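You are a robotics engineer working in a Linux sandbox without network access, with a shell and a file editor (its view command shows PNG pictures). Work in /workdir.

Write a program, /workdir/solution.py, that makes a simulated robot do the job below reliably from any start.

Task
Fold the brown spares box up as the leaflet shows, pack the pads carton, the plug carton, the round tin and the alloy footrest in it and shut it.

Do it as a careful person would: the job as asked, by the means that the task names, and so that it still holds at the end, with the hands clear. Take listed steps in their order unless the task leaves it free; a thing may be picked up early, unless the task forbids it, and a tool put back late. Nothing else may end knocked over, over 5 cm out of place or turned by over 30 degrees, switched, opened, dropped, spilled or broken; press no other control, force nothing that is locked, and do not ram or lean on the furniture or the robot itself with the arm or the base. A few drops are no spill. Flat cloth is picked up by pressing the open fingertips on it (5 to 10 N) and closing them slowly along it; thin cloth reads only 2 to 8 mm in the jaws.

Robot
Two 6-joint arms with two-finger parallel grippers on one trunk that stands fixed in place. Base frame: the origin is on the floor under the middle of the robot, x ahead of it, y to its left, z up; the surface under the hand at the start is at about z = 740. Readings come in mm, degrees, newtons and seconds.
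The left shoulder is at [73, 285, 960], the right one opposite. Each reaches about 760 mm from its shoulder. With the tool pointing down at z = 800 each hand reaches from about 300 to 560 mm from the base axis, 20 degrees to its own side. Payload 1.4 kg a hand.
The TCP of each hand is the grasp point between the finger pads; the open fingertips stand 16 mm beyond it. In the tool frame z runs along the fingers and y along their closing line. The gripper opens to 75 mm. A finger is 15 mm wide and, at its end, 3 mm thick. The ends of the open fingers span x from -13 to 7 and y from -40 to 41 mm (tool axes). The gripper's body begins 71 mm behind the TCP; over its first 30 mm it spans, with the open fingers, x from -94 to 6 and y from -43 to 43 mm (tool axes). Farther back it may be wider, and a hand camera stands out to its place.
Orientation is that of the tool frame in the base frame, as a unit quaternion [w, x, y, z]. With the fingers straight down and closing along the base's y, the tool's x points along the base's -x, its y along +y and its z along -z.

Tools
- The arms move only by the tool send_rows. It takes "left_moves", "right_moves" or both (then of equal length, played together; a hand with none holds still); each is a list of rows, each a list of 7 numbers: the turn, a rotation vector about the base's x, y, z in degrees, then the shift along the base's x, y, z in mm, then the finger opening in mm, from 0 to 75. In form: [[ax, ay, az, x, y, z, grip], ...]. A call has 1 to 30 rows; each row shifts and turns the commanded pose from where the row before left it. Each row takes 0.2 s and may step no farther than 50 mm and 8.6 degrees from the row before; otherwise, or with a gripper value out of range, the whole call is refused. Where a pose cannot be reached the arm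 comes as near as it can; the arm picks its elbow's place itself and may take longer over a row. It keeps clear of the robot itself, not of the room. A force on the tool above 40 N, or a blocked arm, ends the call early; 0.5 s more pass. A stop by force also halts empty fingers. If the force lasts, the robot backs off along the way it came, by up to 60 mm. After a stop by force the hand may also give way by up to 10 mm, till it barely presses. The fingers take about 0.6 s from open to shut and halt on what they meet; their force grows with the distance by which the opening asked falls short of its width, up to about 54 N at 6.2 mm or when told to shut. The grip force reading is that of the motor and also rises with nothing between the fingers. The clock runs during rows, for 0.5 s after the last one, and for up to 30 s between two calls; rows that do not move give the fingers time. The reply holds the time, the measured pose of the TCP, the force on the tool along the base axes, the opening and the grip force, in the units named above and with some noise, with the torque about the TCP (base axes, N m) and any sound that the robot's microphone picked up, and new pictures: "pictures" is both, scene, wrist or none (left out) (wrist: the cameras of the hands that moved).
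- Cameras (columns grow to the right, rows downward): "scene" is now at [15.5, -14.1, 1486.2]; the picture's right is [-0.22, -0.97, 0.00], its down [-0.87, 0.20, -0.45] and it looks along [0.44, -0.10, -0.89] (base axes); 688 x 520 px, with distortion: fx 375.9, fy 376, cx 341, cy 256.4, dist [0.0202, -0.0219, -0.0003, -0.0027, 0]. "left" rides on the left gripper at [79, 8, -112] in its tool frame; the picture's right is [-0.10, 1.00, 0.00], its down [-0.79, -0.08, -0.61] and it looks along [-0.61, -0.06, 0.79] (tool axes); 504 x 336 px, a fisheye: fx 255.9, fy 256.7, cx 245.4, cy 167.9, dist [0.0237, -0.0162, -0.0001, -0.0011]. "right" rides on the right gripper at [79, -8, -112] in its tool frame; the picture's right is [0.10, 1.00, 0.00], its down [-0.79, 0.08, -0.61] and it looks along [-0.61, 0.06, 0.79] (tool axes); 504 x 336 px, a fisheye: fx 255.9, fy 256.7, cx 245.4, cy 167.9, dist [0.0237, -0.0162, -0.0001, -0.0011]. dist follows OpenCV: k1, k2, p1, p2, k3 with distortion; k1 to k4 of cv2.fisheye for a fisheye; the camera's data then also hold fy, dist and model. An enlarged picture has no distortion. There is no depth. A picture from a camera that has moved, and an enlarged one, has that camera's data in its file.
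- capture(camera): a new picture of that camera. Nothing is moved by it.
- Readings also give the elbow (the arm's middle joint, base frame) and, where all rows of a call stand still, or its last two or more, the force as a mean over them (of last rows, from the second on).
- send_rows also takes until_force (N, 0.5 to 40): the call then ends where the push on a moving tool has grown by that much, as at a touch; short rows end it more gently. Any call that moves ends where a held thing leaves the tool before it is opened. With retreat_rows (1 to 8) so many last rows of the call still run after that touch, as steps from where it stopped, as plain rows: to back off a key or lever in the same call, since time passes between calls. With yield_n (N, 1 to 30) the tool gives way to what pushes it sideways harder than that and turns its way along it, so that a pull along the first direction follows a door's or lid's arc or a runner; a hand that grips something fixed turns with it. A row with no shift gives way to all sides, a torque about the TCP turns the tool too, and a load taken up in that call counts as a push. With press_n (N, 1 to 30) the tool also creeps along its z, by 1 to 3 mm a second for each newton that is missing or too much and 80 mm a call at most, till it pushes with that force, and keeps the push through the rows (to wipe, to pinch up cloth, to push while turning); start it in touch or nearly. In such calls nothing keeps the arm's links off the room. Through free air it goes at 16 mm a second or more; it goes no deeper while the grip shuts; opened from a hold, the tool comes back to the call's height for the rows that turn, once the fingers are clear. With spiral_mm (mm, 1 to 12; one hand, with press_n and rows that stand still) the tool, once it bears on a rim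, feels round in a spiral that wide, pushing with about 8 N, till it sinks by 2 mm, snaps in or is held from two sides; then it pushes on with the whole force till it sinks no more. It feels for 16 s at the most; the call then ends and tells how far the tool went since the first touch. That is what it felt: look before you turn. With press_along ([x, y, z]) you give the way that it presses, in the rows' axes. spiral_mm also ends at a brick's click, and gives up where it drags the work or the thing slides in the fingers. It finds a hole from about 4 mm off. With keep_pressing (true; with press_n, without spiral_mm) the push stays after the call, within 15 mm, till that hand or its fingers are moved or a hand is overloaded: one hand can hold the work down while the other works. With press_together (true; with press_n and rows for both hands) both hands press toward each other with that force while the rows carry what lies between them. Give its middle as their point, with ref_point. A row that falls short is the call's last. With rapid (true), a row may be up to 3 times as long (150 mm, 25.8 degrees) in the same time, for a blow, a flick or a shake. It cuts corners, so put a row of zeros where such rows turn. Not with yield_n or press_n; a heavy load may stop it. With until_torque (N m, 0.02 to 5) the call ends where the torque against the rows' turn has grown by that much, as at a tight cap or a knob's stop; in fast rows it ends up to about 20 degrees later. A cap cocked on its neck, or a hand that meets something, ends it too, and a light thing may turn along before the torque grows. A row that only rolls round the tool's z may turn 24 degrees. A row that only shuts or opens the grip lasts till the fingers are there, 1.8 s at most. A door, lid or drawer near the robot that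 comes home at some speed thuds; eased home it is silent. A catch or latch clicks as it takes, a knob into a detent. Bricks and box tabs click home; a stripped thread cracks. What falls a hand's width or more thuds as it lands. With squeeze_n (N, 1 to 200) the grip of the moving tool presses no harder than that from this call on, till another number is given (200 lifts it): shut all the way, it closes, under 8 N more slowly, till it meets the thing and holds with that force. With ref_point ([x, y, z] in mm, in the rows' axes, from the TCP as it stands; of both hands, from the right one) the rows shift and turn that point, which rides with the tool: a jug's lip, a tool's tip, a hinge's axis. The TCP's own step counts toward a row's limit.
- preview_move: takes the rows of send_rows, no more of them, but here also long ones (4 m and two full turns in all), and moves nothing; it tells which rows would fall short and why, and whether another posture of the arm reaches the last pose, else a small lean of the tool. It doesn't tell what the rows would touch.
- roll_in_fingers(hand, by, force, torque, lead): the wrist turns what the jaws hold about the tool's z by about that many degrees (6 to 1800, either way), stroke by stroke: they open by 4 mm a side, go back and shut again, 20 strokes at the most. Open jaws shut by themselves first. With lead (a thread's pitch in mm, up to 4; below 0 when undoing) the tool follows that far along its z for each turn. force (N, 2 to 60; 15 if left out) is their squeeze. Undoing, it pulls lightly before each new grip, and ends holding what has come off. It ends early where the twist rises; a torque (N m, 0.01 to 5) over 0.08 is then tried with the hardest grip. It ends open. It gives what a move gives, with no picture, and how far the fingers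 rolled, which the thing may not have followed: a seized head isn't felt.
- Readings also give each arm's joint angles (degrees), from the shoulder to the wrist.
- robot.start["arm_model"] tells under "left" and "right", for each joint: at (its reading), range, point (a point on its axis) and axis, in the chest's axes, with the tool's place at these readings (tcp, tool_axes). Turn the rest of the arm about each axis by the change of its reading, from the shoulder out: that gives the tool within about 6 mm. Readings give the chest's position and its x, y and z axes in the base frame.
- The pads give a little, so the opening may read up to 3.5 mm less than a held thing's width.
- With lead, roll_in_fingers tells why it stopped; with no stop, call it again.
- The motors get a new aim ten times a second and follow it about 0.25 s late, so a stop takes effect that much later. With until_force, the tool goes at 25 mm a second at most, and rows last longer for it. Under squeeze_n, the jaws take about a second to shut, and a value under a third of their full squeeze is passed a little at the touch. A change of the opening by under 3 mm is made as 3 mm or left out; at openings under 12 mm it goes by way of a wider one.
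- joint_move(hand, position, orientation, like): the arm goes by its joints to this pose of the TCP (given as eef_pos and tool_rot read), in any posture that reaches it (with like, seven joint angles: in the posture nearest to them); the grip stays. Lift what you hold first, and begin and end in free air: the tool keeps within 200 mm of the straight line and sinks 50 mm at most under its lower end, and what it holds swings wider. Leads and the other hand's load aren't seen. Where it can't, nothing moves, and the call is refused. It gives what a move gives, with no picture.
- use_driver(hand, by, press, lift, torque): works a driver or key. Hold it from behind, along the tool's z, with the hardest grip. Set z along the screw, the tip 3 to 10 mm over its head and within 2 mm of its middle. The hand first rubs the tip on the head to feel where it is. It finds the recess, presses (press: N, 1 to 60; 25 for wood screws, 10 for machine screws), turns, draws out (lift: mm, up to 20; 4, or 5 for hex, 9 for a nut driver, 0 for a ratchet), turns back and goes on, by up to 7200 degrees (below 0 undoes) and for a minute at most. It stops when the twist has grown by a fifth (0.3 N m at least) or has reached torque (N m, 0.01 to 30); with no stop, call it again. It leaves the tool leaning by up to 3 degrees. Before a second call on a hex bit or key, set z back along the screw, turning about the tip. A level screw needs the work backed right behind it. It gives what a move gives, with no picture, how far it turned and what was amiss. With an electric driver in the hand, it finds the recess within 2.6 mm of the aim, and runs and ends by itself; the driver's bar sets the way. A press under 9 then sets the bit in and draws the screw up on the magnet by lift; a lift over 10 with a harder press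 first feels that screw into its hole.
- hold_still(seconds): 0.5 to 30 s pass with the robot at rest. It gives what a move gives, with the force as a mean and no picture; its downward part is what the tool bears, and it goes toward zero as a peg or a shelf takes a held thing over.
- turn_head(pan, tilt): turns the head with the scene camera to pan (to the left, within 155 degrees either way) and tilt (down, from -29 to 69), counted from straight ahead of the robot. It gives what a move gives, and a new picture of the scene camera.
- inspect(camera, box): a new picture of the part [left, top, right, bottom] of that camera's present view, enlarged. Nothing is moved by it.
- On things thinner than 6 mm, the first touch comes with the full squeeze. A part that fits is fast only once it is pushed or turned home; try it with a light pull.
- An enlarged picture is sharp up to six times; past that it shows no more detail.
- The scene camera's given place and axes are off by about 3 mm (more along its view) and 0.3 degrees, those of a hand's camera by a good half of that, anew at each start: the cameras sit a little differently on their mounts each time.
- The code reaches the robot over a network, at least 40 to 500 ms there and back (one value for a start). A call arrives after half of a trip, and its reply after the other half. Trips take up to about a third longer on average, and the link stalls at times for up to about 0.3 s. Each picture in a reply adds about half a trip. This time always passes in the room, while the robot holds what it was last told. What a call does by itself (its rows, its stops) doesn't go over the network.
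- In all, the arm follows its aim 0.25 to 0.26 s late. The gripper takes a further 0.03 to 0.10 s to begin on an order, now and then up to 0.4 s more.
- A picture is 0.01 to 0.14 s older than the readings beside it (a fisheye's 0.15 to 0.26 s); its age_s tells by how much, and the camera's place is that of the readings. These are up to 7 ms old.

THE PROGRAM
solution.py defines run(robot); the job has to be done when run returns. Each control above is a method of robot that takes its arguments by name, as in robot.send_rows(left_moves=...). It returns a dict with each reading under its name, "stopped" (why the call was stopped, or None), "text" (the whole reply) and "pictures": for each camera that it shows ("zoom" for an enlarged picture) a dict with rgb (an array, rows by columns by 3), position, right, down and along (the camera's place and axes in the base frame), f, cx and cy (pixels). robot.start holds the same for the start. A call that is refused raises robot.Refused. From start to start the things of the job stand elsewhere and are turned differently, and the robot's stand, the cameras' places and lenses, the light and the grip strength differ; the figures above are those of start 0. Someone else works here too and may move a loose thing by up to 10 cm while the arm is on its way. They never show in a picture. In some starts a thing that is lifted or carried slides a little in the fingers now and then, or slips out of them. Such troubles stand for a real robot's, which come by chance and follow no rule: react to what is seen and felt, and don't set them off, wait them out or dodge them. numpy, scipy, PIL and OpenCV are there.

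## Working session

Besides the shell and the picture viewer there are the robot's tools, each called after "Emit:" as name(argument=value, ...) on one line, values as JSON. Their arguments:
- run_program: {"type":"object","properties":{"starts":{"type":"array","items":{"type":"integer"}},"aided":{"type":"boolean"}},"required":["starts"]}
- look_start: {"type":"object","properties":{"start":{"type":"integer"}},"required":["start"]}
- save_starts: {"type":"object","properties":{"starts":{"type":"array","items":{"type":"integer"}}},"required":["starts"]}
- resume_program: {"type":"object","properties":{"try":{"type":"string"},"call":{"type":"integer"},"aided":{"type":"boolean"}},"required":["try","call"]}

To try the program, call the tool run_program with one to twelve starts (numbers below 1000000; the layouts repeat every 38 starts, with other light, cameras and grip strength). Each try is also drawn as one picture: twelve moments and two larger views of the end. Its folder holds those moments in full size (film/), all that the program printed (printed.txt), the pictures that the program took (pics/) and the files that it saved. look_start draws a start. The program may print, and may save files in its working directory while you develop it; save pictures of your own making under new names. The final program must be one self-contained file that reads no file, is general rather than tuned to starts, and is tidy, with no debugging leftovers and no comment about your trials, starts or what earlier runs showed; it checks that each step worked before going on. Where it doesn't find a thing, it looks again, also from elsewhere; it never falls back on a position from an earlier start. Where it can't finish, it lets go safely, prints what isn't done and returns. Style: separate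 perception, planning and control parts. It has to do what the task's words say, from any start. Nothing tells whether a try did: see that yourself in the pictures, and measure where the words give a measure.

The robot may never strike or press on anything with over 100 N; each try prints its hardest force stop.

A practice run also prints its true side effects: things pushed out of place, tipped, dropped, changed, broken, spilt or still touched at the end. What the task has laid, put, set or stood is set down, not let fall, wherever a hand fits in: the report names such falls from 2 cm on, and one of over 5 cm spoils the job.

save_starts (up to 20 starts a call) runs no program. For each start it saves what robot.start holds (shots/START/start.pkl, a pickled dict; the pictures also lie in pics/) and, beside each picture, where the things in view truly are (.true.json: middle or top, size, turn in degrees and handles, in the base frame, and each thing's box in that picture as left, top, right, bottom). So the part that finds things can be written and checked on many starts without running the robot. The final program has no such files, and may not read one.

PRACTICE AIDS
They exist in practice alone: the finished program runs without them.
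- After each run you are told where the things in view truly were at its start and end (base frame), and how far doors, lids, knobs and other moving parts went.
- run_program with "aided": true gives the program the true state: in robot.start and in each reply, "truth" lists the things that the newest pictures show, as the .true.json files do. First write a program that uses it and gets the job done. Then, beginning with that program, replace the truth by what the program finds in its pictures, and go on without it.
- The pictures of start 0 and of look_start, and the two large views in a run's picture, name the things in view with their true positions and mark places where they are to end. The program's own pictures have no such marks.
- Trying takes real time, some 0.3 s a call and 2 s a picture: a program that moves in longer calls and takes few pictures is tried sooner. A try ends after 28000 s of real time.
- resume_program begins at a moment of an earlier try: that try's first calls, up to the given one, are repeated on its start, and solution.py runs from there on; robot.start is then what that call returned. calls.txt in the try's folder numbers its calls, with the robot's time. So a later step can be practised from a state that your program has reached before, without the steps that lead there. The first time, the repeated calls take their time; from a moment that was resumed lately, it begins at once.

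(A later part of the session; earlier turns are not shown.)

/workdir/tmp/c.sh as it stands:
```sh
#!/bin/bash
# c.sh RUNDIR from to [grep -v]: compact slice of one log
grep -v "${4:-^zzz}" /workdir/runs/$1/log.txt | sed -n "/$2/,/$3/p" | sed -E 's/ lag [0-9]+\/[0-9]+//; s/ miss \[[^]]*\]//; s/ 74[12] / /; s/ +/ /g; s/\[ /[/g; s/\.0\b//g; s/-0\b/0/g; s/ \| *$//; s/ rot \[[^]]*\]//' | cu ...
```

```bash
cd /workdir; cat lib/j_job.py lib/g_hands.py
```

```text
# ======================================================================
# The job: its steps in order, each with its check
# ======================================================================

LOCKED = dict(front=90.0, top=90.0, inner=90.0, near=89.0, far=89.0, near_front=90.0, far_front=90.0)
SHUT = dict(back=90.0, lid=90.0, flap=90.0, near_back=90.0, far_back=90.0, near_wing=90.0, far_wing=90.0)


class Job(Folder, Packer):
    """The whole job. Each step can be begun again after a failure."""

    def steps(self):
        """The inner wall's crease is worked first: once the sides stand, the hand has no room for that."""
        return [("find the blank and the things", self.look_round),
                ("clear the bench", self.clear_bench),
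                ("lay the blank out", self.lay_out),
                ("work the inner wall's crease", partial(self.crease, "inner", 0, -X, (368, 150), bend=0, least=32)),
                ("fold the far side up", partial(self.stand_up, "far", 35, (-10, -110), 28, 83.0)),
                ("fold the near side up", partial(self.stand_up, "near", 32, (-10, -110), 15, 81.0)),
                ("turn the ears in", self.fold_ears),
                ("roll the front wall and lock it", self.fold_front),
                ("fold the lid's flap up", partial(self.crease, "flap", 0, -X, (380, -90), bend=25, least=48, room=30)),
                ("fold the lid's far wing up", partial(self.stand_up, "far_wing", 235, (-25, 138), 22, 94.0)),
                ("fold the lid's near wing up", partial(self.stand_up, "near_wing", 235, (-25, 138), 22, 94.0)),
                ("raise the back wall", self.fold_back),
                *[("pack the " + name, partial(self.pack, name)) for name in KINDS],
                ("shut the lid", self.close)]

    def look_round(self):
        self.take_stock()
        self.seek(*KINDS)
        self.survey(self.right)

    def lay_out(self):
        self.park(self.right)
        self.survey(self.left)
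        self.bring(385, 125, 110)
        self.park(self.left)
        self.survey(self.right, 2)
        self.bring(375, 125, 40, yaw=5)

    def fold_ears(self):
        self.seek(*KINDS)
        self.clear_bench()
        self.bring(375, 14, 15, yaw=2)
        self.tuck_ears(self.left, ("near_back", "far_back"), (-10, -105))
        self.tuck_ears(self.right, ("far_front", "near_front"), (-10, 112))

    def fold_front(self):
        if self.box["top"] < 75:
            self.bring(372, 22, 20, yaw=2, room=55)
            if self.box["front"] < 30:
                self.raise_front()
            before = self.box
            self.roll_front()
            self.eyes.expect(**LOCKED)
            if not self.as_expected(20):
                self.eyes.expect(**dict({name: before[name] for name in LOCKED}, front=50.0, top=35.0, inner=68.0))
                self.review(front=(0, 90), top=(0, 60), inner=(30, 90))
                raise Failure("the front wall has not locked")
        self.press_home()

    def fold_back(self):
        self.bring(385, -90, 25)
        if self.box["back"] < 25:
            self.raise_back()
        self.review(back=(0, 70))
        if self.box["back"] < 25:
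            raise Failure("the back wall does not stay up")

    def close(self):
        self.review(back=(10, 80), lid=(0, 70))
        self.travel(self.right, self.box.pose @ hand(0, (90, 50), (0, -120, 110)), 0)
        self.look(self.right)
        before = self.box
        self.shut_lid()
        self.eyes.expect(**SHUT)
        if not self.as_expected(8):
            self.eyes.expect(**dict({name: before[name] for name in SHUT}, back=50.0, lid=45.0))
            raise Failure("the lid does not stay shut")

    def as_expected(self, most):
        """Whether no more than so many square centimetres of card stand out beyond the outline that the box should have."""
        good = self.review()
        log("   overhang %.1f" % overhang(self.eyes.zoom(box_points(self.box), 60), self.box))  # dev
        return good and overhang(self.eyes.zoom(box_points(self.box), 60), self.box) < most

    def let_go(self):
        """Free both hands and take them clear of the work."""
        self.holder = None
        for arm in self.rig.arms:
            if distance(arm.goal, PARK[arm.name])[0] > 30:
                self.rig.hold_measured([arm], 4)
                if arm.opening > 14 and arm.squeeze > 8 and arm.grip < 5:
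                    self.release(arm, False)
                low = max(0.0, TABLE_Z + 100 - arm.point(TIP)[2])
                out = drawn_back(arm.goal, min(low, 40.0))
                self.rig.move(arm, Step(arm.goal, min(75.0, arm.opening + 25) * (arm.opening > 1)), Step(arm.goal, wait=0.8),
                              out, raised(out, low - out[2, 3] + arm.goal[2, 3]), speed=80, loose=True, squeeze_n=200)
        self.park()

    def attempt(self, step, tries=4):
        """Do a step; after a failure let go, look again and begin it anew. Returns whether it is done."""
        for n in range(tries):
            try:
                if n:
                    self.let_go()
                    if self.box:
                        self.review() or self.review(**self.eyes.doubtful({}))
                step()
                return True
            except (Failure, self.rig.robot.Refused) as trouble:
                print("Trouble:", trouble)
                log("TROUBLE", trouble)  # dev
        return False


def run(robot):
    job = Job(robot)
    steps = job.steps()
    while steps and job.attempt(steps[0][1]):
        steps.pop(0)
    job.attempt(job.let_go)
    print("Not done: " + "; ".join(name for name, _ in steps) if steps else "The box is folded, packed and shut.")


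# ======================================================================
# The job: moving about, looking and shifting the box
# ======================================================================

PARK = {"left": frame(DOWN, (250, 520, 1000)), "right": frame(DOWN, (250, -480, 1000))}
SURVEY = {"left": ((-20, (0, 15), (20, 120, 110)), (-80, (-90, 30), (-20, 20, 80)),
                   (30, (0, 10), (-40, 200, 80)), (-90, (0, 25), (-120, 60, 70))),
          "right": ((90, (90, 35), (0, -60, 80)), (40, (40, 20), (-30, -80, 110)),
                    (90, (0, 30), (-120, 0, 70)), (0, (60, 25), (-40, -140, 80)))}


class Worker:
    """The robot at the bench: what all steps of the job share."""

    def __init__(self, robot):
        self.rig = Rig(robot)
        self.eyes = Eyes(self.rig)
        self.left, self.right = self.rig.arms
        self.holder, self.bench, self.leaflet, self.things, self.done = None, None, [], {}, set()

    @property
    def box(self):
        return self.eyes.box

    def others(self, name):
        return [thing for key, thing in self.things.items() if key != name]

    def obstacles(self, arm, without=None):
        other = self.rig.other(arm)
        return (other.hulls(other.pose, other.opening) + self.leaflet + [thing.hull() for thing in self.others(without)]
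                + (self.box.slabs() if self.box else []))

    def travel(self, arm, pose, grip=None, speed=200.0):
        samples = free_way(arm, pose, arm.grip if grip is None else grip, self.obstacles(arm), speed)
        if self.rig.play({arm: samples}, free=True):
            raise Failure("the %s arm was stopped on its way" % arm.name)

    def park(self, *arms):
        for arm in arms or self.rig.arms:
            if distance(arm.goal, PARK[arm.name])[0] > 30:
                self.travel(arm, PARK[arm.name])

    def review(self, **folds):
        """Take the hands out of the view and find the box anew. Returns whether it is as it should be."""
        self.park()
        good = self.eyes.review(**folds)
        seen(self.eyes, None, good, folds)  # dev
        return good

    def look(self, arm, **folds):
        """Look at the box from where the hand is; if it isn't where it should be, find it and look again."""
        self.eyes.touched(5.0, 1.5)
        good = self.eyes.look(arm, **folds)
        seen(self.eyes, arm, good, folds)  # dev
        if self.holder and not good and self.eyes.fit.support < 0.4:
            raise Failure("the box is not where the hand holds it")
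        if good or self.holder:
            return
        stance, grip = inverse(self.box.pose) @ arm.goal, arm.grip
        if not (self.review(**folds) or self.review(**self.eyes.doubtful(folds))):
            raise Failure("the box is not seen clearly")
        if arm.margin(self.box.pose @ stance) > 0:
            self.travel(arm, self.box.pose @ stance, grip)
            good = self.eyes.look(arm, **folds)
            seen(self.eyes, arm, good, folds)  # dev

    def take_stock(self):
        """Find the flat blank, the bench's edges and the leaflet."""
        self.rig.move_both({arm: [PARK[arm.name]] for arm in self.rig.arms}, speed=220)
        for pan, tilt in ((12, 62), (-10, 62), (35, 58)):
            view = self.eyes.scene(self.rig.take(self.rig.robot.turn_head(pan=pan, tilt=tilt)))
            box, share = find_box(view, Box(400, 100, 0), np.arange(-180, 180, 2.0))
            if share > 0.4 and self.eyes.level_on(box):
                self.bench, self.leaflet = find_bench(view), find_leaflet(view)
                log("bench", self.bench, "leaflet", self.leaflet and self.leaflet[0][:2, :2].round().tolist())  # dev
                return
        raise Failure("the flat blank is not to be seen")

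    def survey(self, arm, views=4):
        """Learn the arm's pose error from several views of the blank."""
        for yaw, lean, tip in SURVEY[arm.name][:views]:
            spot = self.box.pose[:3, 3] + tip
            poses = [hand(yaw, lean, spot + share * (vec(370, 150 * arm.side, spot[2]) - spot)) for share in (0, 0.25, 0.5, 0.7)]
            for pose in [pose for pose in poses if arm.margin(pose) > 2][:1]:
                self.travel(arm, pose)
                good = self.eyes.look(arm)
                seen(self.eyes, arm, good)  # dev
                if not good:
                    self.review()

    def drag(self, spots, goal):
        """Slide the box to the goal under the open fingertips of one hand, or of both, which can turn it.
        spots: for each hand the places on the box where it may stand."""
        stands, shifts = {}, {}
        for arm, places in spots.items():
            options = [(hand(yaw, (yaw, lean), apply(self.box.pose, spot) + Z * lean / 10), apply(goal.pose, spot) - apply(self.box.pose, spot))
                       for spot in places for lean in (0, 10, 20, 30)[2 * len(spots) - 2:] for yaw in (-60 * arm.side, -35 * arm.side)]
            stands[arm], shifts[arm] = max(options, key=lambda option: min(
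                8, *(arm.margin(frame(pos=option[1] * share + Z * height) @ option[0]) for share in (0, 1) for height in (0, 75))))
            self.travel(arm, raised(stands[arm], 75), 75)
        self.rig.move_both({arm: [raised(pose, 8)] for arm, pose in stands.items()}, speed=120)
        self.rig.move_both({arm: [raised(pose, 2), Step(pose, push=-Z * 11, wait=0.8)] for arm, pose in stands.items()}, speed=50)
        first, rest = {arm: arm.point(TIP) for arm in spots}, dict(shifts)
        for _ in range(3):
            paths = {}
            for arm in spots:
                push = 11 * (0.5 * rest[arm] / max(3.0, np.linalg.norm(rest[arm])) - Z)
                before, stands[arm] = stands[arm], frame(pos=rest[arm]) @ stands[arm]
                paths[arm] = [Step(before, push=push), Step(stands[arm], push=push), Step(stands[arm], push=push, wait=0.4)]
            self.rig.move_both(paths, speed=80)
            rest = {arm: (shifts[arm] - arm.point(TIP) + first[arm]) * (1, 1, 0) for arm in spots}
            tell(self.rig, " drag %s" % np.round(list(rest.values())).tolist())  # dev
            if all(rest[arm] @ unit(shifts[arm]) < 5 for arm in spots):
                break
        ends = {arm: frame(pos=(arm.point(TIP) - apply(pose, TIP)) * (1, 1, 0)) @ pose for arm, pose in stands.items()}
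        self.rig.move_both({arm: [Step(end, push=-Z * 8), end, raised(end, 8), raised(end, 75)] for arm, end in ends.items()},
                           speed=120, free=True)
        tell(self.rig, "dragged")  # dev
        x, y, _ = goal.pose[:3, 3] - np.mean(list(rest.values()), axis=0)
        self.eyes.box = goal.changed(x=x, y=y)
        self.eyes.touched(angle=3.0 + len(spots))
        self.look(next(iter(spots)))

    def bring(self, x, y, within=12.0, yaw=None, room=12.0):
        """Shift the box to this place, or as near to it as leaves room to the leaflet; if a yaw is given, turn it to that."""
        for _ in range(8):
            box = self.box
            swing = 0 if yaw is None or abs(y - box["y"]) > 110 else wrap(yaw - box["yaw"])
            goal = box.changed(x=x, y=y, yaw=box["yaw"] + np.clip(swing, -24, 24) * (abs(swing) > 5))
            while clearance(goal.slabs(), self.leaflet, room) < room:
                goal = goal.changed(x=goal["x"] - 3)
            across = (0, 55, -55, 115, -115) if box["near"] < 20 > box["far"] else (0,)
            if abs(swing) > 5:
                ahead = 110 * (box["front"] > 45)
                self.drag({self.left: [vec(dx, ahead + 115, CARD) for dx in across],
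                           self.right: [vec(dx, ahead - 100, CARD) for dx in across]}, goal)
            elif distance(box.pose, goal.pose)[0] > within or clearance(box.slabs(), self.leaflet, room) < room - 8:
                arm = self.left if y + box["y"] > 0 or box["near_back"] > 45 else self.right
                self.park(self.rig.other(arm))
                self.drag({arm: [vec(dx - 10, 215 if box["near_back"] > 45 else 20 * arm.side, CARD) for dx in across[:3]]}, goal)
            else:
                return

    def bear(self, arm, steps, press, along=-Z, **options):
        """Follow the steps while the robot keeps the tool bearing down with press; its aim drifts by that."""
        return self.rig.move(arm, *steps, press_n=float(press), press_along=along.tolist(), **options)

    def hold(self, arm, pose, press):
        """Set the shut fingertips down on the card and keep it pressed to the bench."""
        self.travel(arm, raised(pose, 25), 0)
        self.rig.move(arm, raised(pose, 8), speed=80)
        self.bear(arm, [Step(pose, push=-Z * force, wait=0.6) for force in (3, press - 8, press - 8)], press,
                  speed=40, keep_pressing=True)
        self.holder = arm
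        tell(self.rig, "hold", arm, self.box.pose)  # dev

    def lift_off(self, arm, height=70.0):
        self.rig.hold_measured([arm], 10)
        self.rig.move(arm, raised(arm.pose, height), loose=True)
        self.holder = None if arm is self.holder else self.holder
```

```bash
cd /workdir; cat lib/d_control.py
```

```text
# ======================================================================
# Control: the two arms
# ======================================================================

STIFFNESS = vec(80, 80, 80, 22, 15, 15)
FRICTION_LAG = vec(0.33, 1.1, 0.8, 0.7, 0.55, 0.55)
WRIST_DELAY = vec(0, 0, 0, 0.17, 0.16, 0.13)
LINK_FLEX = 0.11
MOST_GIVE = 12.0
ROW_TIME = 0.2
TIP = vec(1.5, 0, 16)
STAND = (((-44, 0, -60), 232, 930), ((84, 0, -122), 194, 893))


class Failure(Exception):
    """A step cannot be done or did not work."""


class PoseError:
    """Learns how the true tool pose differs from the one read: joint offsets, sag, play, and the seat of base and hand."""

    SPREADS = np.r_[[1.5] * 6, 0.01, 0.08, 0.12, 0.25, 0.4, 0.2, [0.05] * 6, [2.5] * 3, [0.25] * 3, [6.0] * 3,
                    0.4, 0.6, 0.3]
    TYPICAL = np.r_[[0.0] * 6, 0, 0.03, 0.1, 0.35, 0.4, 0, -0.14, -0.03, 0, 0, -0.13, -0.1, [0.0] * 9, 0, -1.1, 0]
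    MASSES = ((1, 1, vec(0, 0, 132), 1.5), (2, 2, vec(122, 0, 55), 1.0), (3, 3, vec(50, 0, 20), 0.5),
              (4, 4, vec(0, 0, -40), 0.4), (5, 4, vec(80, 0, -50), 0.7))

    def __init__(self, kin):
        self.kin = kin
        self.mean, self.cov = self.TYPICAL.copy(), np.diag(self.SPREADS ** 2)

    def gravity(self, q):
        motions, torques = self.kin.links(q), np.zeros(6)
        for link, origin, offset, mass in self.MASSES:
            centre = apply(motions[link], self.kin.points[origin] + offset)
            for j in range(link + 1):
                axis, arm = motions[j][:3, :3] @ self.kin.axes[j], centre - apply(motions[j], self.kin.points[j])
                torques[j] += (axis[1] * arm[0] - axis[0] * arm[1]) * 9.81e-3 * mass
        return torques

    def basis(self, q, heading):
        jac, tool = self.kin.jacobian(q), self.kin.forward(q)
        swing = np.radians(np.cross(np.eye(3), tool[:3, 3] - self.kin.base)).T
        return np.c_[jac, jac * self.gravity(q), jac * heading, np.kron(np.eye(2), tool[:3, :3]),
                     np.block([[np.eye(3), swing], [np.zeros((3, 3)), np.eye(3)]])]

    def true_pose(self, q, heading):
        """The joints' share of the error is applied exactly, the seats' share to first order."""
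        m = self.mean
        tool = self.kin.forward(q + m[:6] + m[6:12] * self.gravity(q) + m[12:18] * heading)
        return frame(pos=m[24:27]) @ about(self.kin.base, m[27:30], 1.0) @ tool @ frame(turn(m[21:24]), m[18:21])

    def spreads(self, q):
        basis = self.basis(q, np.zeros(6))
        variance = np.diag(basis @ self.cov @ basis.T)
        return np.sqrt(variance[:3].max()) + 1.0, np.sqrt(variance[3:].max()) + 0.3

    def learn(self, q, heading, seen, cov, centre, doubt):
        """seen: the tool's pose as a picture of the box gives it; doubt: covariance of the box's x, y and yaw.
        Returns the box's share of the miss and the doubt that is left, or None if the miss is past belief."""
        expected, size = self.true_pose(q, heading), len(self.mean)
        miss = np.r_[seen[:3, 3] - expected[:3, 3], rotvec(seen[:3, :3] @ expected[:3, :3].T)]
        swing = np.r_[np.radians(np.cross(Z, seen[:3, 3] - centre)), Z]
        basis = np.c_[self.basis(q, heading), -np.eye(6)[:, :2], -swing]
        prior = block_diag(self.cov, doubt)
        noise = cov + np.diag([0.6 ** 2] * 3 + [0.12 ** 2] * 3)
        weight = np.linalg.inv(basis @ prior @ basis.T + noise)
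        gain = prior @ basis.T @ weight
        step, left = gain @ miss, prior - gain @ basis @ prior
        LAST["chi"] = miss @ weight @ miss, (step[size:] / np.sqrt(np.diag(doubt) + 1e-6)).round(1)  # dev
        if np.linalg.norm(step[size:size + 2]) > 5 + 3 * np.sqrt(doubt[0, 0]):
            return None
        self.mean, self.cov = self.mean + step[:size], left[:size, :size]
        return step[size:], left[size:, size:]


def read_pose(reply, name):
    w, x, y, z = reply[name + "_tool_rot"]
    return frame(Rotation.from_quat([x, y, z, w]).as_matrix(), reply[name + "_eef_pos"])


class Arm:
    """One arm's state: what it was told (aim), what it is meant to reach (goal) and where it truly is (pose)."""

    def __init__(self, name, start):
        self.name, self.side = name, 1 if name == "left" else -1
        self.kin = Kinematics(start["arm_model"][name], vec(*start["chest position"]))
        self.error = PoseError(self.kin)
        self.mount = inverse(read_pose(start, name)) @ View(start["pictures"][name]).given
        self.heading, self.trim = np.zeros((2, 6))
        self.stand_room = 8.0
        self.q = self.kin.solve(read_pose(start, name))[0]
        self.read(start)
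        self.grip = float(np.clip(self.opening, 0, 75))
        self.forget_aim()

    def read(self, reply):
        q = self.kin.solve(read_pose(reply, self.name))[0]
        self.heading = np.clip(self.heading + (q - self.q) / 0.4, -1, 1)
        self.q, self.opening = q, reply[self.name + "_opening"]
        self.force, self.squeeze = vec(*reply[self.name + "_ft_force"]), reply[self.name + "_finger_force"]
        if self.name + "_joint angles" in reply:
            self.posture = list(reply[self.name + "_joint angles"])

    def forget_aim(self):
        """After a stop the robot holds the pose that it has reached."""
        self.aim, self.goal_q, self.goal = self.kin.forward(self.q), self.q, self.pose
        self.lead, self.push = np.zeros((2, 6))

    @property
    def pose(self):
        return self.error.true_pose(self.q, self.heading)

    def point(self, at):
        """Where a point of the tool truly is, with the links bent by the present push."""
        return apply(self.error.true_pose(self.q - LINK_FLEX * self.give(self.q, self.push), self.heading), at)

    @property
    def miss(self):
        """Where the fingertips are, from where they are meant to be."""
        return self.point(TIP) - apply(self.goal, TIP)

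    def joints_for(self, pose):
        """The readings at which the tool truly has this pose."""
        wanted = pose
        for _ in range(3):
            q, margin = self.kin.solve(wanted)
            wanted = pose @ inverse(self.error.true_pose(q, np.zeros(6))) @ self.kin.forward(q)
        return self.kin.solve(wanted)

    def margin(self, pose, room=0.0):
        """Above 0 if the arm reaches the pose without meeting a joint's limit, and with this room to the robot's stand."""
        q, margin = self.joints_for(pose)
        for point, front, top in STAND:
            x, _, z = apply(self.kin.forward(q), point)
            margin = min(margin, (max(x - front, z - top) - room) / 2)
        return margin

    def hulls(self, pose, opening):
        """Hand and arm as convex point sets, with the tool at this pose."""
        return [apply(pose, part) for part in hand_parts(opening)] + arm_parts(self.kin, self.kin.solve(pose)[0])

    def give(self, q, push):
        """By how many degrees the joints yield while the tool exerts this force (N) and torque (N m)."""
        jac = self.kin.jacobian(q)
        give = np.degrees((np.degrees(jac[:3].T @ push[:3]) / 1000 + jac[3:].T @ push[3:]) / STIFFNESS)
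        return give / max(1.0, np.abs(give).max() / MOST_GIVE)

    def shortfall(self, play=2.0):
        """By how far the fingertips fall short of their goal, and the further push that would make up for it."""
        short = -self.miss
        lever = self.goal[:3, :3] @ TIP
        jac = self.kin.jacobian(self.q)
        swing = np.degrees(jac[:3]) + np.cross(jac[3:].T, lever).T
        force = np.linalg.solve(swing / STIFFNESS @ swing.T / 1000, short - np.clip(short, -play, play))
        return np.linalg.norm(short), np.r_[force, np.cross(lever, force) / 1000]

    def sample(self, steps, speed, loose=False):
        """Joint angles, opening and push for each row along straight legs between the waypoints.
        loose: what is out of reach is only come near to."""
        samples, pose, grip, push = [], self.goal, self.grip, self.push
        for step in steps:
            shift, angle = distance(pose, step.pose)
            target = grip if step.grip is None else step.grip
            count = int(np.ceil(max(shift / (ROW_TIME * speed), angle / min(6.0, 0.06 * speed), abs(target - grip) / 25,
                                    np.linalg.norm((step.push - push)[:3]) / 4, step.wait / ROW_TIME, 0.5) - 1e-6))
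            for share in np.arange(1, count + 1) / count:
                q, margin = self.joints_for(blend(pose, step.pose, share))
                if margin < -1 and not loose:
                    raise Failure("the %s arm cannot reach %s" % (self.name, np.round(step.pose[:3, 3])))
                q = np.clip(q, *self.kin.limits.T)
                samples.append((q, grip + (target - grip) * share, push + (step.push - push) * share))
            pose, grip, push = step.pose, target, step.push
        return samples

    def swing(self, poses, grip, speed):
        """Samples that go from pose to pose by the joints."""
        samples, q = [], self.goal_q
        for pose in poses:
            target, margin = self.joints_for(pose)
            if margin < -1:
                raise Failure("the %s arm cannot reach %s" % (self.name, np.round(pose[:3, 3])))
            shift, angle = distance(self.kin.forward(q), self.kin.forward(target))
            count = int(max(shift / (ROW_TIME * speed), angle / 7, np.abs(target - q).max() / 7)) + 1
            samples += [(q + (target - q) * share, grip, np.zeros(6)) for share in np.arange(1, count + 1) / count]
            q = target
        return samples

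    def rows(self, samples):
        """The samples as rows, led ahead by the friction's lag, the wrist's delay and the yield under the push."""
        rows, samples = [], samples + samples[-1:]
        for n, (q, self.grip, self.push) in enumerate(samples):
            rate = (samples[min(n + 1, len(samples) - 1)][0] - self.goal_q) / (2 * ROW_TIME)
            self.lead = np.clip(self.lead + (q - self.goal_q) / 0.15, -1, 1)
            self.goal_q = q
            command = q + FRICTION_LAG * self.lead + WRIST_DELAY * rate + self.trim
            command += (1 + LINK_FLEX) * self.give(q, self.push)
            aim = self.kin.forward(np.clip(command, *self.kin.limits.T))
            row = np.r_[rotvec(aim[:3, :3] @ self.aim[:3, :3].T), aim[:3, 3] - self.aim[:3, 3]]
            row /= max(1.0, np.linalg.norm(row[:3]) / 8.55, np.linalg.norm(row[3:]) / 49.5)
            self.aim = frame(turn(row[:3]) @ self.aim[:3, :3], self.aim[:3, 3] + row[3:])
            rows.append([*map(float, row), float(np.clip(self.grip, 0, 75))])
        self.goal = self.error.true_pose(self.goal_q, np.zeros(6))
        return rows


class Step:
    """A waypoint: true tool pose, finger opening (None: unchanged), the force that the tool's point at pushes with
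    (or force and torque about the TCP), and the least time for the leg."""

    def __init__(self, pose, grip=None, push=(0, 0, 0), at=(0, 0, 16), wait=0.0):
        self.pose, self.grip, self.wait = pose, grip, wait
        self.push = push if len(push) == 6 else np.r_[push, np.cross(pose[:3, :3] @ at, push) / 1000]


class Rig:
    """Sends paths to the robot and keeps both arms' state."""

    def __init__(self, robot):
        self.robot = robot
        self.left, self.right = Arm("left", robot.start), Arm("right", robot.start)
        self.arms = (self.left, self.right)
        self.reply, self.heard = robot.start, ""

    def other(self, arm):
        return self.right if arm is self.left else self.left

    def take(self, reply):
        self.reply = reply
        self.heard += "".join(line for line in reply.get("text", "").splitlines() if line.startswith("heard"))
        for arm in self.arms:
            if arm.name + "_eef_pos" in reply:
                arm.read(reply)
        return reply

    def move(self, arm, *steps, **options):
        return self.move_both({arm: steps}, **options)

    def move_both(self, paths, speed=150.0, free=False, loose=False, **options):
        """Follow the waypoints at speed mm a second; free: they end in free air, where the miss trims the joints.
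        Returns why the robot stopped early, or None."""
        return self.play({arm: arm.sample([s if isinstance(s, Step) else Step(s) for s in steps], speed, loose)
                          for arm, steps in paths.items()}, free, **options)

    def insist(self, arm, step, **options):
        """Card that shifts in the jaws stops a call: go on to the waypoint all the same."""
        for _ in range(3):
            stop = self.move(arm, step, **options)
            if "left the tool" not in (stop or ""):
                return stop
        return None

    def follow(self, arm, steps, speed=80.0, within=5.5, most=8.0):
        """Go from waypoint to waypoint against a load that is not well known: push on by what the arm falls short."""
        extra = np.zeros(6)
        for step in steps:
            for _ in range(2):
                stop = self.insist(arm, Step(step.pose, step.grip, step.push + extra, wait=step.wait), speed=speed)
                tell(self, "  follow %s" % extra[:3].round(), arm, self.ref)  # dev
                if stop:
                    return stop
                short, push = arm.shortfall()
                extra = 0.8 * extra + 0.8 * push
                extra /= max(1.0, np.linalg.norm(extra[:3]) / most)
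                if short < within:
                    break
            if short > 3 * within:
                return "blocked"
        return None

    ref = None  # dev

    def play(self, plans, free=False, **options):
        length = max(len(samples) for samples in plans.values())
        for part in np.array_split(np.arange(length), int(np.ceil(length / 29))):
            moves = {arm.name + "_moves": arm.rows([samples[min(n, len(samples) - 1)] for n in part])
                     for arm, samples in plans.items()}
            reply = self.take(self.robot.send_rows(**moves, **options))
            if reply["stopped"]:
                for arm in self.arms:
                    arm.forget_aim()
                return reply["stopped"]
            if "out of reach" in reply["text"]:
                log("OUT OF REACH", [v for k, v in reply.items() if "out of reach" in k])  # dev
                for arm in plans:
                    arm.stand_room = min(16.0, arm.stand_room + 4)
                return self.hold_measured(plans)
        for arm in plans if free else ():
            arm.trim = np.clip(arm.trim + 0.3 * np.clip(arm.goal_q - arm.q, -0.8, 0.8), -1.0, 1.0)
        return None

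    def hold_measured(self, arms, rise=15.0):
        """After a call that fell short the aim is not known: set it anew a little above the present pose."""
        for arm in arms:
            pose = frame(pos=Z * rise) @ arm.kin.forward(arm.q)
            x, y, z, w = Rotation.from_matrix(pose[:3, :3]).as_quat()
            try:
                self.take(self.robot.joint_move(hand=arm.name, position=pose[:3, 3].tolist(), orientation=[w, x, y, z],
                                                like=arm.posture))
            except self.robot.Refused as refusal:
                log("REFUSED", refusal)  # dev
                pose = arm.kin.forward(arm.q)
            arm.forget_aim()
            arm.aim = pose
        return "out of reach"
```

```bash
cd /workdir; for n in 41 43 47; do echo "=== $n"; tmp/c.sh 063_start$n "STEP shut" "TROUBLE\|overhang" | head -70; done
```

```text
=== 41
STEP shut the lid 1494.5
 look HEAD True #579 n 279 sup 0.85 chi 1 box 383 -83 -4.2 (386 -89 -4) back 34(33) lid 1(2)
 look r True #581 n 149 sup 0.85 chi 2 box 379 -85 -4.1 (386 -89 -4) 
[1517.4] hold r g 0 gF 39 tip [-2 -68 53] off [-2 4 -4] F [-3 -2 14] | top=88 
[1523.4] half l g 72 gF 0 tip [1 50 82] off [1 1 -4] F [-6 5 3] | (386 -88 -4 0) lid=51 back=90 near_back=90 
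[1529.6] low l g 72 gF 0 tip [0 44 71] off [0 1 -5] F [-2 4 3] | lid=65 
[1531.6] flap 64/9 short 0 extra 0 r g 0 gF 40 tip [0 -98 79] off [1 0 0] F [-8 -2 0] | flap=62 
[1531.6] left l g 72 gF 0 tip [0 44 71] off [0 1 -5] F [-4 5 2]
[1533.2] flap 64/-4 short -2 extra 0.3 r g 0 gF 39 tip [0 -81 65] off [0 4 -2] F [1 -3 0] | flap=90 
[1533.2] left l g 71.8 gF 0 tip [-1 43 71] off [-1 1 -5] F [-3 8 3]
[1534.7] flap 64/-15 short -4 extra 0.9 r g 0 gF 39 tip [0 -69 61] off [0 6 -1] F [-1 -2 1] | flap=107 
[1534.7] left l g 72 gF 0 tip [-1 43 70] off [-1 0 -6] F [0 5 9]
[1536.5] flap 69/-16 short -4 extra -1.5 r g 0 gF 40 tip [-2 -68 58] off [-2 5 -3] F [0 -1 2] | flap=110 lid=70 
[1536.5] left l g 72 gF 0 tip [-1 41 66] off [-1 0 -6] F [-4 10 10]
[1538.3] flap 73/-16 short -2 extra -1.8 r g 0 gF 39 tip [-2 -70 58] off [-2 3 -1] F [-1 -1 2] | flap=111 lid=75 
[1538.3] left l g 72 gF 0 tip [-1 40 63] off [-1 0 -6] F [-5 8 9]
[1540.2] flap 78/-15 short -2 extra -2.1 r g 0 gF 39 tip [-3 -71 56] off [-3 3 -3] F [-1 -2 2] | lid=79 
[1540.2] left l g 72 gF 0 tip [-1 38 59] off [-1 -1 -6] F [-2 8 9]
[1542.6] out True l g 72 gF 0 tip [-1 37 58] off [-1 -2 -4] F [-3 4 6] | (383 -91 -5 0) pads(384 -57 753 -95 0) plug(435 -90 753 85 0) tin(375 -129 753 -7 0) lid=82 flap=
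[1547.8] home 3 r g 0 gF 39 tip [-2 -64 52] off [-2 0 -2] F [1 1 6] | flap=88 lid=92 
[1553.1] shut | rest(329 -80 753 86 0) 
 look HEAD True #604 n 160 sup 0.81 chi 2 box 381 -84 -4.3 (383 -91 -4) 
 overhang 0
=== 43
STEP shut the lid 1202.8
 look HEAD True #559 n 224 sup 0.76 chi 1 box 384 -82 7.1 (385 -83 7) back 33(32) lid 0(1)
 look r True #561 n 158 sup 0.91 chi 3 box 383 -85 6.9 (385 -83 7) 
[1222.2] hold r g 0 gF 38 tip [-6 -66 54] off [-6 6 -3] F [-6 -2 13]
[1227.8] half l g 72 gF 0 tip [1 51 86] off [1 2 1] F [-6 7 4] | lid=50 back=91 near_back=92 
[1232.9] low l g 72 gF 0 tip [0 44 76] off [0 1 0] F [-6 6 4] | lid=64 
[1234.5] flap 64/9 short -1 extra 0.2 r g 0 gF 38 tip [-3 -97 78] off [-3 2 -1] F [3 -1 -1]
[1234.5] left l g 72 gF 0 tip [0 44 76] off [0 1 0] F [-7 7 4]
[1235.7] flap 64/-4 short 0 extra 0.1 r g 0 gF 39 tip [-3 -84 64] off [-3 1 -3] F [0 -4 1] | flap=80 
[1235.7] left l g 71.8 gF 0 tip [0 43 76] off [0 1 0] F [-6 10 6]
[1236.9] flap 64/-15 short 0 extra 0.1 r g 0 gF 38 tip [-3 -73 58] off [-3 2 -4] F [0 -2 1] | flap=96 
[1236.9] left l g 71.8 gF 0 tip [-1 43 76] off [-1 1 0] F [-4 9 11]
[1238.4] flap 69/-16 short 1 extra 0.1 r g 0 gF 39 tip [-4 -72 54] off [-4 1 -7] F [-1 -2 0] | lid=68 
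[1238.4] left l g 71.8 gF 0 tip [0 42 72] off [0 1 0] F [-6 11 10]
[1239.8] flap 73/-16 short 1 extra 0.2 r g 0 gF 38 tip [-4 -72 54] off [-4 1 -5] F [-1 -3 0] | flap=92 
[1239.8] left l g 71.5 gF 0 tip [0 42 74] off [0 2 5] F [-5 12 12]
[1241.2] flap 78/-15 short 1 extra 0.4 r g 0 gF 38 tip [-6 -71 55] off [-6 2 -4] F [-8 -2 0] | flap=90 
[1241.2] left l g 71.3 gF 0 tip [0 41 77] off [0 2 12] F [-6 14 14]
[1243.2] out True l g 72 gF 0 tip [-2 23 66] off [-2 -15 3] F [-4 5 6] | (383 -104 6 0) pads(377 -63 753 96 0) plug(431 -86 753 96 0) tin(384 -138 753 169 0) rest(326 -99
[1247.7] home 3 r g 0 gF 38 tip [1 -76 55] off [1 -12 0] F [1 -4 9] | (385 -85 11 0) pads(376 -44 753 100 0) plug(431 -63 753 101 0) tin(389 -119 753 173 0) rest(328 -84 
[1249.3] home 7 r g 0 gF 38 tip [1 -76 54] off [1 -12 -1] F [0 -4 12]
[1250.9] home 13 r g 0 gF 38 tip [1 -76 52] off [1 -12 -2] F [0 -6 18]
[1255.9] shut | (382 -80 10 0) pads(374 -40 753 99 0) plug(429 -60 753 100 0) tin(386 -115 753 173 0) rest(326 -79 753 99 0) lid=60 flap=-25 back=82 
 look HEAD True #586 n 122 sup 0.73 chi 3 box 382 -83 9.9 (382 -80 10) lid 90(60) flap 90(-25)
 overhang 83.4
=== 47
STEP shut the lid 1351.7
 look HEAD True #563 n 283 sup 0.86 chi 0 box 388 -83 -3.6 (385 -86 -4) back 33(32) lid 0(1)
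 look r True #565 n 136 sup 0.78 chi 2 box 387 -85 -3.3 (385 -86 -4) 
[1372.9] hold r g 0 gF 39 tip [-3 -67 56] off [-3 6 -2] F [-5 -3 13] | top=87 
[1378.8] half l g 72.2 gF 0 tip [0 47 85] off [0 -2 0] F [-7 6 2] | lid=50 back=90 
[1384.6] low l g 72.2 gF 0 tip [0 41 74] off [0 -2 -2] F [-5 6 4] | lid=64 
[1386.5] flap 64/9 short -2 extra 0.2 r g 0 gF 40 tip [2 -96 82] off [2 2 3] F [-7 -3 0]
[1386.5] left l g 72.2 gF 0 tip [0 41 74] off [0 -2 -2] F [-6 6 2]
[1387.9] flap 64/-4 short -3 extra 0.6 r g 0 gF 40 tip [2 -81 67] off [2 4 0] F [1 -3 1] | flap=85 
[1387.9] left l g 72 gF 0 tip [-1 40 74] off [-1 -3 -2] F [-2 5 5]
[1389.4] flap 64/-15 short -3 extra -1.1 r g 0 gF 39 tip [2 -69 62] off [2 5 0] F [1 -1 2] | flap=101 
[1389.4] left l g 72 gF 0 tip [-1 40 73] off [-1 -3 -3] F [-1 6 9]
[1391] flap 69/-16 short 0 extra -1.1 r g 0 gF 40 tip [0 -72 55] off [0 1 -5] F [0 -2 1] | flap=96 lid=69 near_back=92 
[1391] left l g 72 gF 0 tip [-1 38 69] off [-1 -3 -3] F [-6 10 10]
[1392.9] flap 73/-16 short 1 extra -1 r g 0 gF 39 tip [0 -72 56] off [0 1 -3] F [-2 -2 1] | flap=94 
[1392.9] left l g 72 gF 0 tip [-1 38 70] off [-1 -2 1] F [-3 10 10]
[1394.5] flap 78/-15 short 1 extra 0.9 r g 0 gF 39 tip [1 -71 57] off [0 2 -2] F [0 -2 2] | flap=93 
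[1394.5] left l g 71.8 gF 0 tip [-1 38 73] off [-1 -1 8] F [-5 13 12]
[1396.8] out True l g 72.2 gF 1 tip [-2 24 65] off [-2 -14 2] F [-1 4 6] | (381 -102 -4 0) pads(385 -68 753 85 0) plug(433 -98 753 86 0) tin(377 -136 753 162 0) rest(327 
[1401.8] home 3 r g 0 gF 40 tip [1 -71 57] off [1 -7 3] F [1 -5 10] | (384 -78 -1 0) pads(386 -44 753 88 0) plug(436 -72 753 89 0) tin(381 -113 753 166 0) rest(329 -69 75
[1403.6] home 7 r g 0 gF 39 tip [1 -71 56] off [1 -7 2] F [-1 -6 14]
[1405.4] home 13 r g 0 gF 39 tip [0 -72 56] off [0 -8 1] F [1 -6 20]
[1411.1] shut | lid=59 flap=-15 back=82 
 look HEAD True #590 n 136 sup 0.71 chi 2 box 386 -79 0.9 (384 -77 -1) lid 90(59) flap 90(-15)
 overhang 111.1
```

```bash
cd /workdir; for n in 38 50 55 59 62 68 74; do echo "=== $n"; tmp/c.sh 063_start$n "STEP shut" "TROUBLE\|overhang" | awk '/overhang/{print; exit} {print}' | sed -E 's/ g [0-9.]+ gF [0-9]+//; s/ pads\(.*0\)//; s/ extra [-0-9.]+//; s/^\[[0-9.]+\]//' | grep -v "look\|STEP\|hold r\|flap 64/9\|home 7" | cut -c1-130; done
```

```text
=== 38
 half l tip [2 52 87] off [2 3 2] F [-4 6 5] | (378 -86 3 0) lid=51 back=91 near_back=92 
 low l tip [2 45 78] off [2 2 2] F [-6 7 5] | lid=65 
 left l tip [2 44 78] off [2 2 2] F [-3 4 6]
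 flap 64/-4 short 0 r tip [1 -83 63] off [1 2 -4] F [3 -3 0] | flap=88 
 left l tip [2 44 78] off [2 1 2] F [-3 9 7]
 flap 64/-15 short -1 r tip [1 -71 59] off [1 3 -3] F [1 -2 0] | flap=104 
 left l tip [1 44 77] off [1 1 1] F [-3 8 11]
 flap 69/-16 short 0 r tip [-1 -72 55] off [-1 2 -6] F [-2 -1 -1] | lid=69 
 left l tip [1 42 73] off [1 1 1] F [-5 11 12]
 flap 73/-16 short 2 r tip [-2 -73 51] off [-2 0 -8] F [-3 -1 0] | (378 -88 2 0) lid=73 
 left l tip [1 40 71] off [1 0 2] F [-5 11 12]
 flap 78/-15 short -2 r tip [-4 -70 55] off [-4 3 -4] F [-5 -2 2] | flap=112 lid=79 
 left l tip [1 37 66] off [1 -2 1] F [-5 10 12]
 out True l tip [1 37 64] off [1 -2 2] F [-6 9 6] | lid=82 flap=96 
 home 3 r tip [0 -65 50] off [0 -1 -4] F [-1 0 4] | flap=89 lid=92 
 shut | lid=93 flap=87 back=89 near_back=90 far_back=90 
 overhang 0
=== 50
 half l tip [0 50 86] off [0 0 1] F [-7 6 5] | lid=51 back=91 near_back=92 
 low l tip [-1 43 76] off [-1 0 0] F [-7 7 3] | lid=65 
 left l tip [-1 43 76] off [0 0 0] F [-8 7 4]
 flap 64/-4 short -2 r tip [2 -82 66] off [2 4 -1] F [1 -4 0] | flap=87 
 left l tip [-1 42 76] off [-1 -1 0] F [-5 9 7]
 flap 64/-15 short -2 r tip [2 -70 62] off [2 4 0] F [1 -1 2] | flap=103 
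 left l tip [-1 42 75] off [-1 -1 -1] F [-1 5 12]
 flap 69/-16 short 1 r tip [1 -73 56] off [1 0 -5] F [0 -1 0] | flap=98 lid=69 
 left l tip [-1 41 72] off [-1 -1 0] F [-4 11 11]
 flap 73/-16 short 2 r tip [0 -74 52] off [0 0 -7] F [0 -2 0] | lid=71 
 left l tip [-2 39 71] off [-2 -1 2] F [-5 12 11]
 flap 78/-15 short 1 r tip [0 -73 53] off [0 1 -6] F [-2 -2 1] | flap=96 
 left l tip [-2 38 74] off [-2 -1 9] F [-5 14 13]
 out True l tip [-2 25 65] off [-2 -13 2] F [-4 4 6] | (389 -108 -5 0) rest(335 
 home 3 r tip [-2 -63 58] off [-2 1 4] F [0 0 8] | lid=90 flap=24 near_back=89 far_back=89 
 home 13 r tip [-2 -64 50] off [-2 0 -4] F [2 0 14] | flap=-33 lid=93 
 shut | flap=-5 lid=72 back=85 
 overhang 120.9
=== 55
 half l tip [2 48 87] off [2 -1 1] F [-6 6 4] | lid=51 back=90 
 low l tip [2 41 77] off [2 -2 1] F [-7 5 3] | lid=64 
 left l tip [2 41 77] off [2 -2 1] F [-7 5 3]
 flap 64/-4 short 0 r tip [1 -84 65] off [1 1 -2] F [-1 -3 2] | flap=86 
 left l tip [1 40 77] off [1 -3 1] F [-2 7 6]
 flap 64/-15 short -1 r tip [1 -71 59] off [1 3 -3] F [1 -3 0] | flap=102 
 left l tip [1 40 76] off [1 -2 0] F [-5 8 10]
 flap 69/-16 short -1 r tip [-1 -71 55] off [-1 2 -6] F [2 -2 0] | lid=68 
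 left l tip [1 39 73] off [1 -2 1] F [-4 9 11]
 flap 73/-16 short 1 r tip [-2 -72 52] off [-2 1 -7] F [0 -2 0] | lid=72 
 left l tip [1 37 70] off [1 -3 1] F [-4 9 11]
 flap 78/-15 short 0 r tip [-2 -72 53] off [-2 2 -6] F [1 -2 2]
 left l tip [1 35 73] off [1 -4 8] F [-2 11 12]
 out True l tip [-2 18 70] off [-2 -20 7] F [-5 4 6] | (380 -112 -3 0) rest(32
 home 3 r tip [1 -73 56] off [0 -9 2] F [-3 -6 12] | (385 -81 4 0) rest(329 -79 7
 home 13 r tip [0 -74 54] off [0 -10 0] F [-2 -5 20]
 shut | lid=60 flap=-25 top=87 back=82 
 overhang 102.2
=== 59
 half l tip [2 49 87] off [1 0 1] F [-8 6 3] | lid=50 back=90 
 low l tip [2 42 76] off [2 -1 0] F [-6 6 4] | lid=65 
 left l tip [2 42 76] off [2 -1 0] F [-4 4 4]
 flap 64/-4 short 0 r tip [1 -83 67] off [1 2 0] F [-4 -5 -1] | flap=84 
 left l tip [1 41 76] off [1 -2 0] F [-3 7 7]
 flap 64/-15 short -2 r tip [2 -71 62] off [2 4 0] F [0 -2 2] | flap=100 
 left l tip [1 41 75] off [1 -2 -1] F [1 6 10]
 flap 69/-16 short 2 r tip [0 -74 56] off [0 -1 -4] F [-1 -1 0] | flap=96 lid=69 
 left l tip [1 39 72] off [1 -2 0] F [-6 9 11]
 flap 73/-16 short 3 r tip [0 -74 55] off [0 -1 -4] F [0 -2 0]
 left l tip [1 39 72] off [1 -1 3] F [-4 12 11]
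 flap 78/-15 short 3 r tip [0 -73 56] off [0 1 -3] F [1 -3 2] | flap=93 
 left l tip [1 38 75] off [1 0 10] F [2 10 14]
 out True l tip [-1 21 67] off [-1 -18 4] F [-3 4 6] | (385 -102 -7 0) rest(330 
 home 3 r tip [1 -74 55] off [1 -10 1] F [0 -6 12] | (388 -78 -4 0) rest(332 -71 7
 home 13 r tip [0 -75 53] off [0 -11 -1] F [0 -7 19]
 shut | lid=60 flap=-40 top=88 back=82 
 overhang 81.8
=== 62
 half l tip [0 48 85] off [0 -1 -1] F [-7 5 2] | lid=50 back=91 near_back=92 
 low l tip [-1 43 73] off [-1 0 -3] F [-6 6 3] | lid=64 
 left l tip [-1 43 73] off [-1 0 -2] F [-7 6 1]
 flap 64/-4 short -1 r tip [1 -82 65] off [1 3 -2] F [1 -3 2] | flap=88 
 left l tip [-2 42 74] off [-2 -1 -2] F [-5 9 4]
 flap 64/-15 short -2 r tip [1 -70 60] off [1 4 -2] F [1 -2 0] | flap=103 
 left l tip [-2 42 72] off [-2 -1 -3] F [-4 8 9]
 flap 69/-16 short 0 r tip [0 -72 56] off [0 1 -5] F [0 -1 0] | flap=101 lid=69 
 left l tip [-2 40 69] off [-2 -1 -3] F [-5 10 10]
 flap 73/-16 short 2 r tip [-1 -73 53] off [-1 0 -6] F [0 -1 0] | lid=71 
 left l tip [-2 40 68] off [-2 0 -1] F [-6 10 10]
 flap 78/-15 short 1 r tip [-1 -72 53] off [-1 2 -6] F [1 -2 2] | near_back=94 
 left l tip [-2 39 71] off [-2 0 6] F [-6 13 12]
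 out True l tip [-3 23 67] off [-3 -16 5] F [-3 4 6] | (375 -107 -3 0) rest(3
 home 3 r tip [1 -70 53] off [2 -6 -2] F [1 -4 8] | (378 -81 1 0) rest(321 -71 75
 shut | lid=59 flap=-17 back=82 
 overhang 118.3
=== 68
 half l tip [1 52 86] off [1 2 1] F [-6 7 4] | lid=51 back=91 
 low l tip [1 44 77] off [1 1 1] F [-7 6 4] | lid=65 
 left l tip [1 44 77] off [1 1 1] F [-5 6 5]
 flap 64/-4 short -1 r tip [1 -83 65] off [1 3 -2] F [-7 -5 0] | flap=84 
 left l tip [1 43 77] off [1 0 1] F [-1 8 8]
 flap 64/-15 short -2 r tip [2 -71 60] off [2 4 -2] F [-2 -2 1] | flap=100 
 left l tip [1 43 76] off [1 0 0] F [4 3 11]
 flap 69/-16 short 2 r tip [0 -74 55] off [0 0 -5] F [0 -2 1] | flap=96 lid=69 
 left l tip [0 41 73] off [0 0 1] F [-3 9 12]
 flap 73/-16 short 1 r tip [0 -72 55] off [0 1 -4] F [0 -1 1]
 left l tip [0 40 73] off [0 0 4] F [-1 11 13]
 flap 78/-15 short 0 r tip [0 -72 56] off [0 2 -3] F [0 -3 2]
 left l tip [0 39 76] off [0 0 11] F [-1 12 14]
 out True l tip [-2 19 70] off [-3 -19 8] F [-2 3 7] | (377 -94 -4 0) rest(323 
 home 3 r tip [1 -77 54] off [1 -13 0] F [0 -6 12] | (379 -73 -2 0) rest(325 -63 
 shut | (380 -64 -4 0) lid=62 flap=-55 back=83 
 overhang 64.7
=== 74
 half l tip [-1 50 84] off [-1 1 -1] F [-6 6 3] | (382 -91 8 0) lid=50 back=91 near_back=92 
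 low l tip [-1 43 75] off [-1 0 -1] F [-6 7 3] | lid=64 
 left l tip [-1 43 74] off [-1 0 -1] F [-7 6 3]
 flap 64/-4 short 0 r tip [0 -84 65] off [0 2 -2] F [2 -3 1] | flap=83 
 left l tip [-1 42 75] off [-2 0 -1] F [-5 8 6]
 flap 64/-15 short -1 r tip [0 -71 59] off [-1 3 -3] F [1 -2 1] | flap=99 
 left l tip [-2 43 74] off [-2 0 -2] F [-3 7 10]
 flap 69/-16 short 0 r tip [-2 -72 53] off [-2 2 -7] F [0 -1 0] | flap=98 lid=68 
 left l tip [-1 41 70] off [-1 0 -2] F [-6 10 10]
 flap 73/-16 short 1 r tip [-3 -71 53] off [-3 2 -6] F [-5 -2 -1]
 left l tip [-2 41 71] off [-2 1 2] F [-6 12 10]
 flap 78/-15 short 1 r tip [-3 -71 54] off [-3 3 -5] F [-7 -1 1] | flap=95 near_back=93 
 left l tip [-1 40 74] off [-2 1 9] F [-6 15 14]
 out True l tip [-1 23 67] off [-1 -15 4] F [-2 2 5] | (383 -113 7 0) rest(330 -
 home 3 r tip [-1 -72 52] off [-1 -8 -3] F [0 -3 6] | (383 -90 12 0) rest(329 -
 shut | lid=60 flap=-18 back=82 
 overhang 87.1
```

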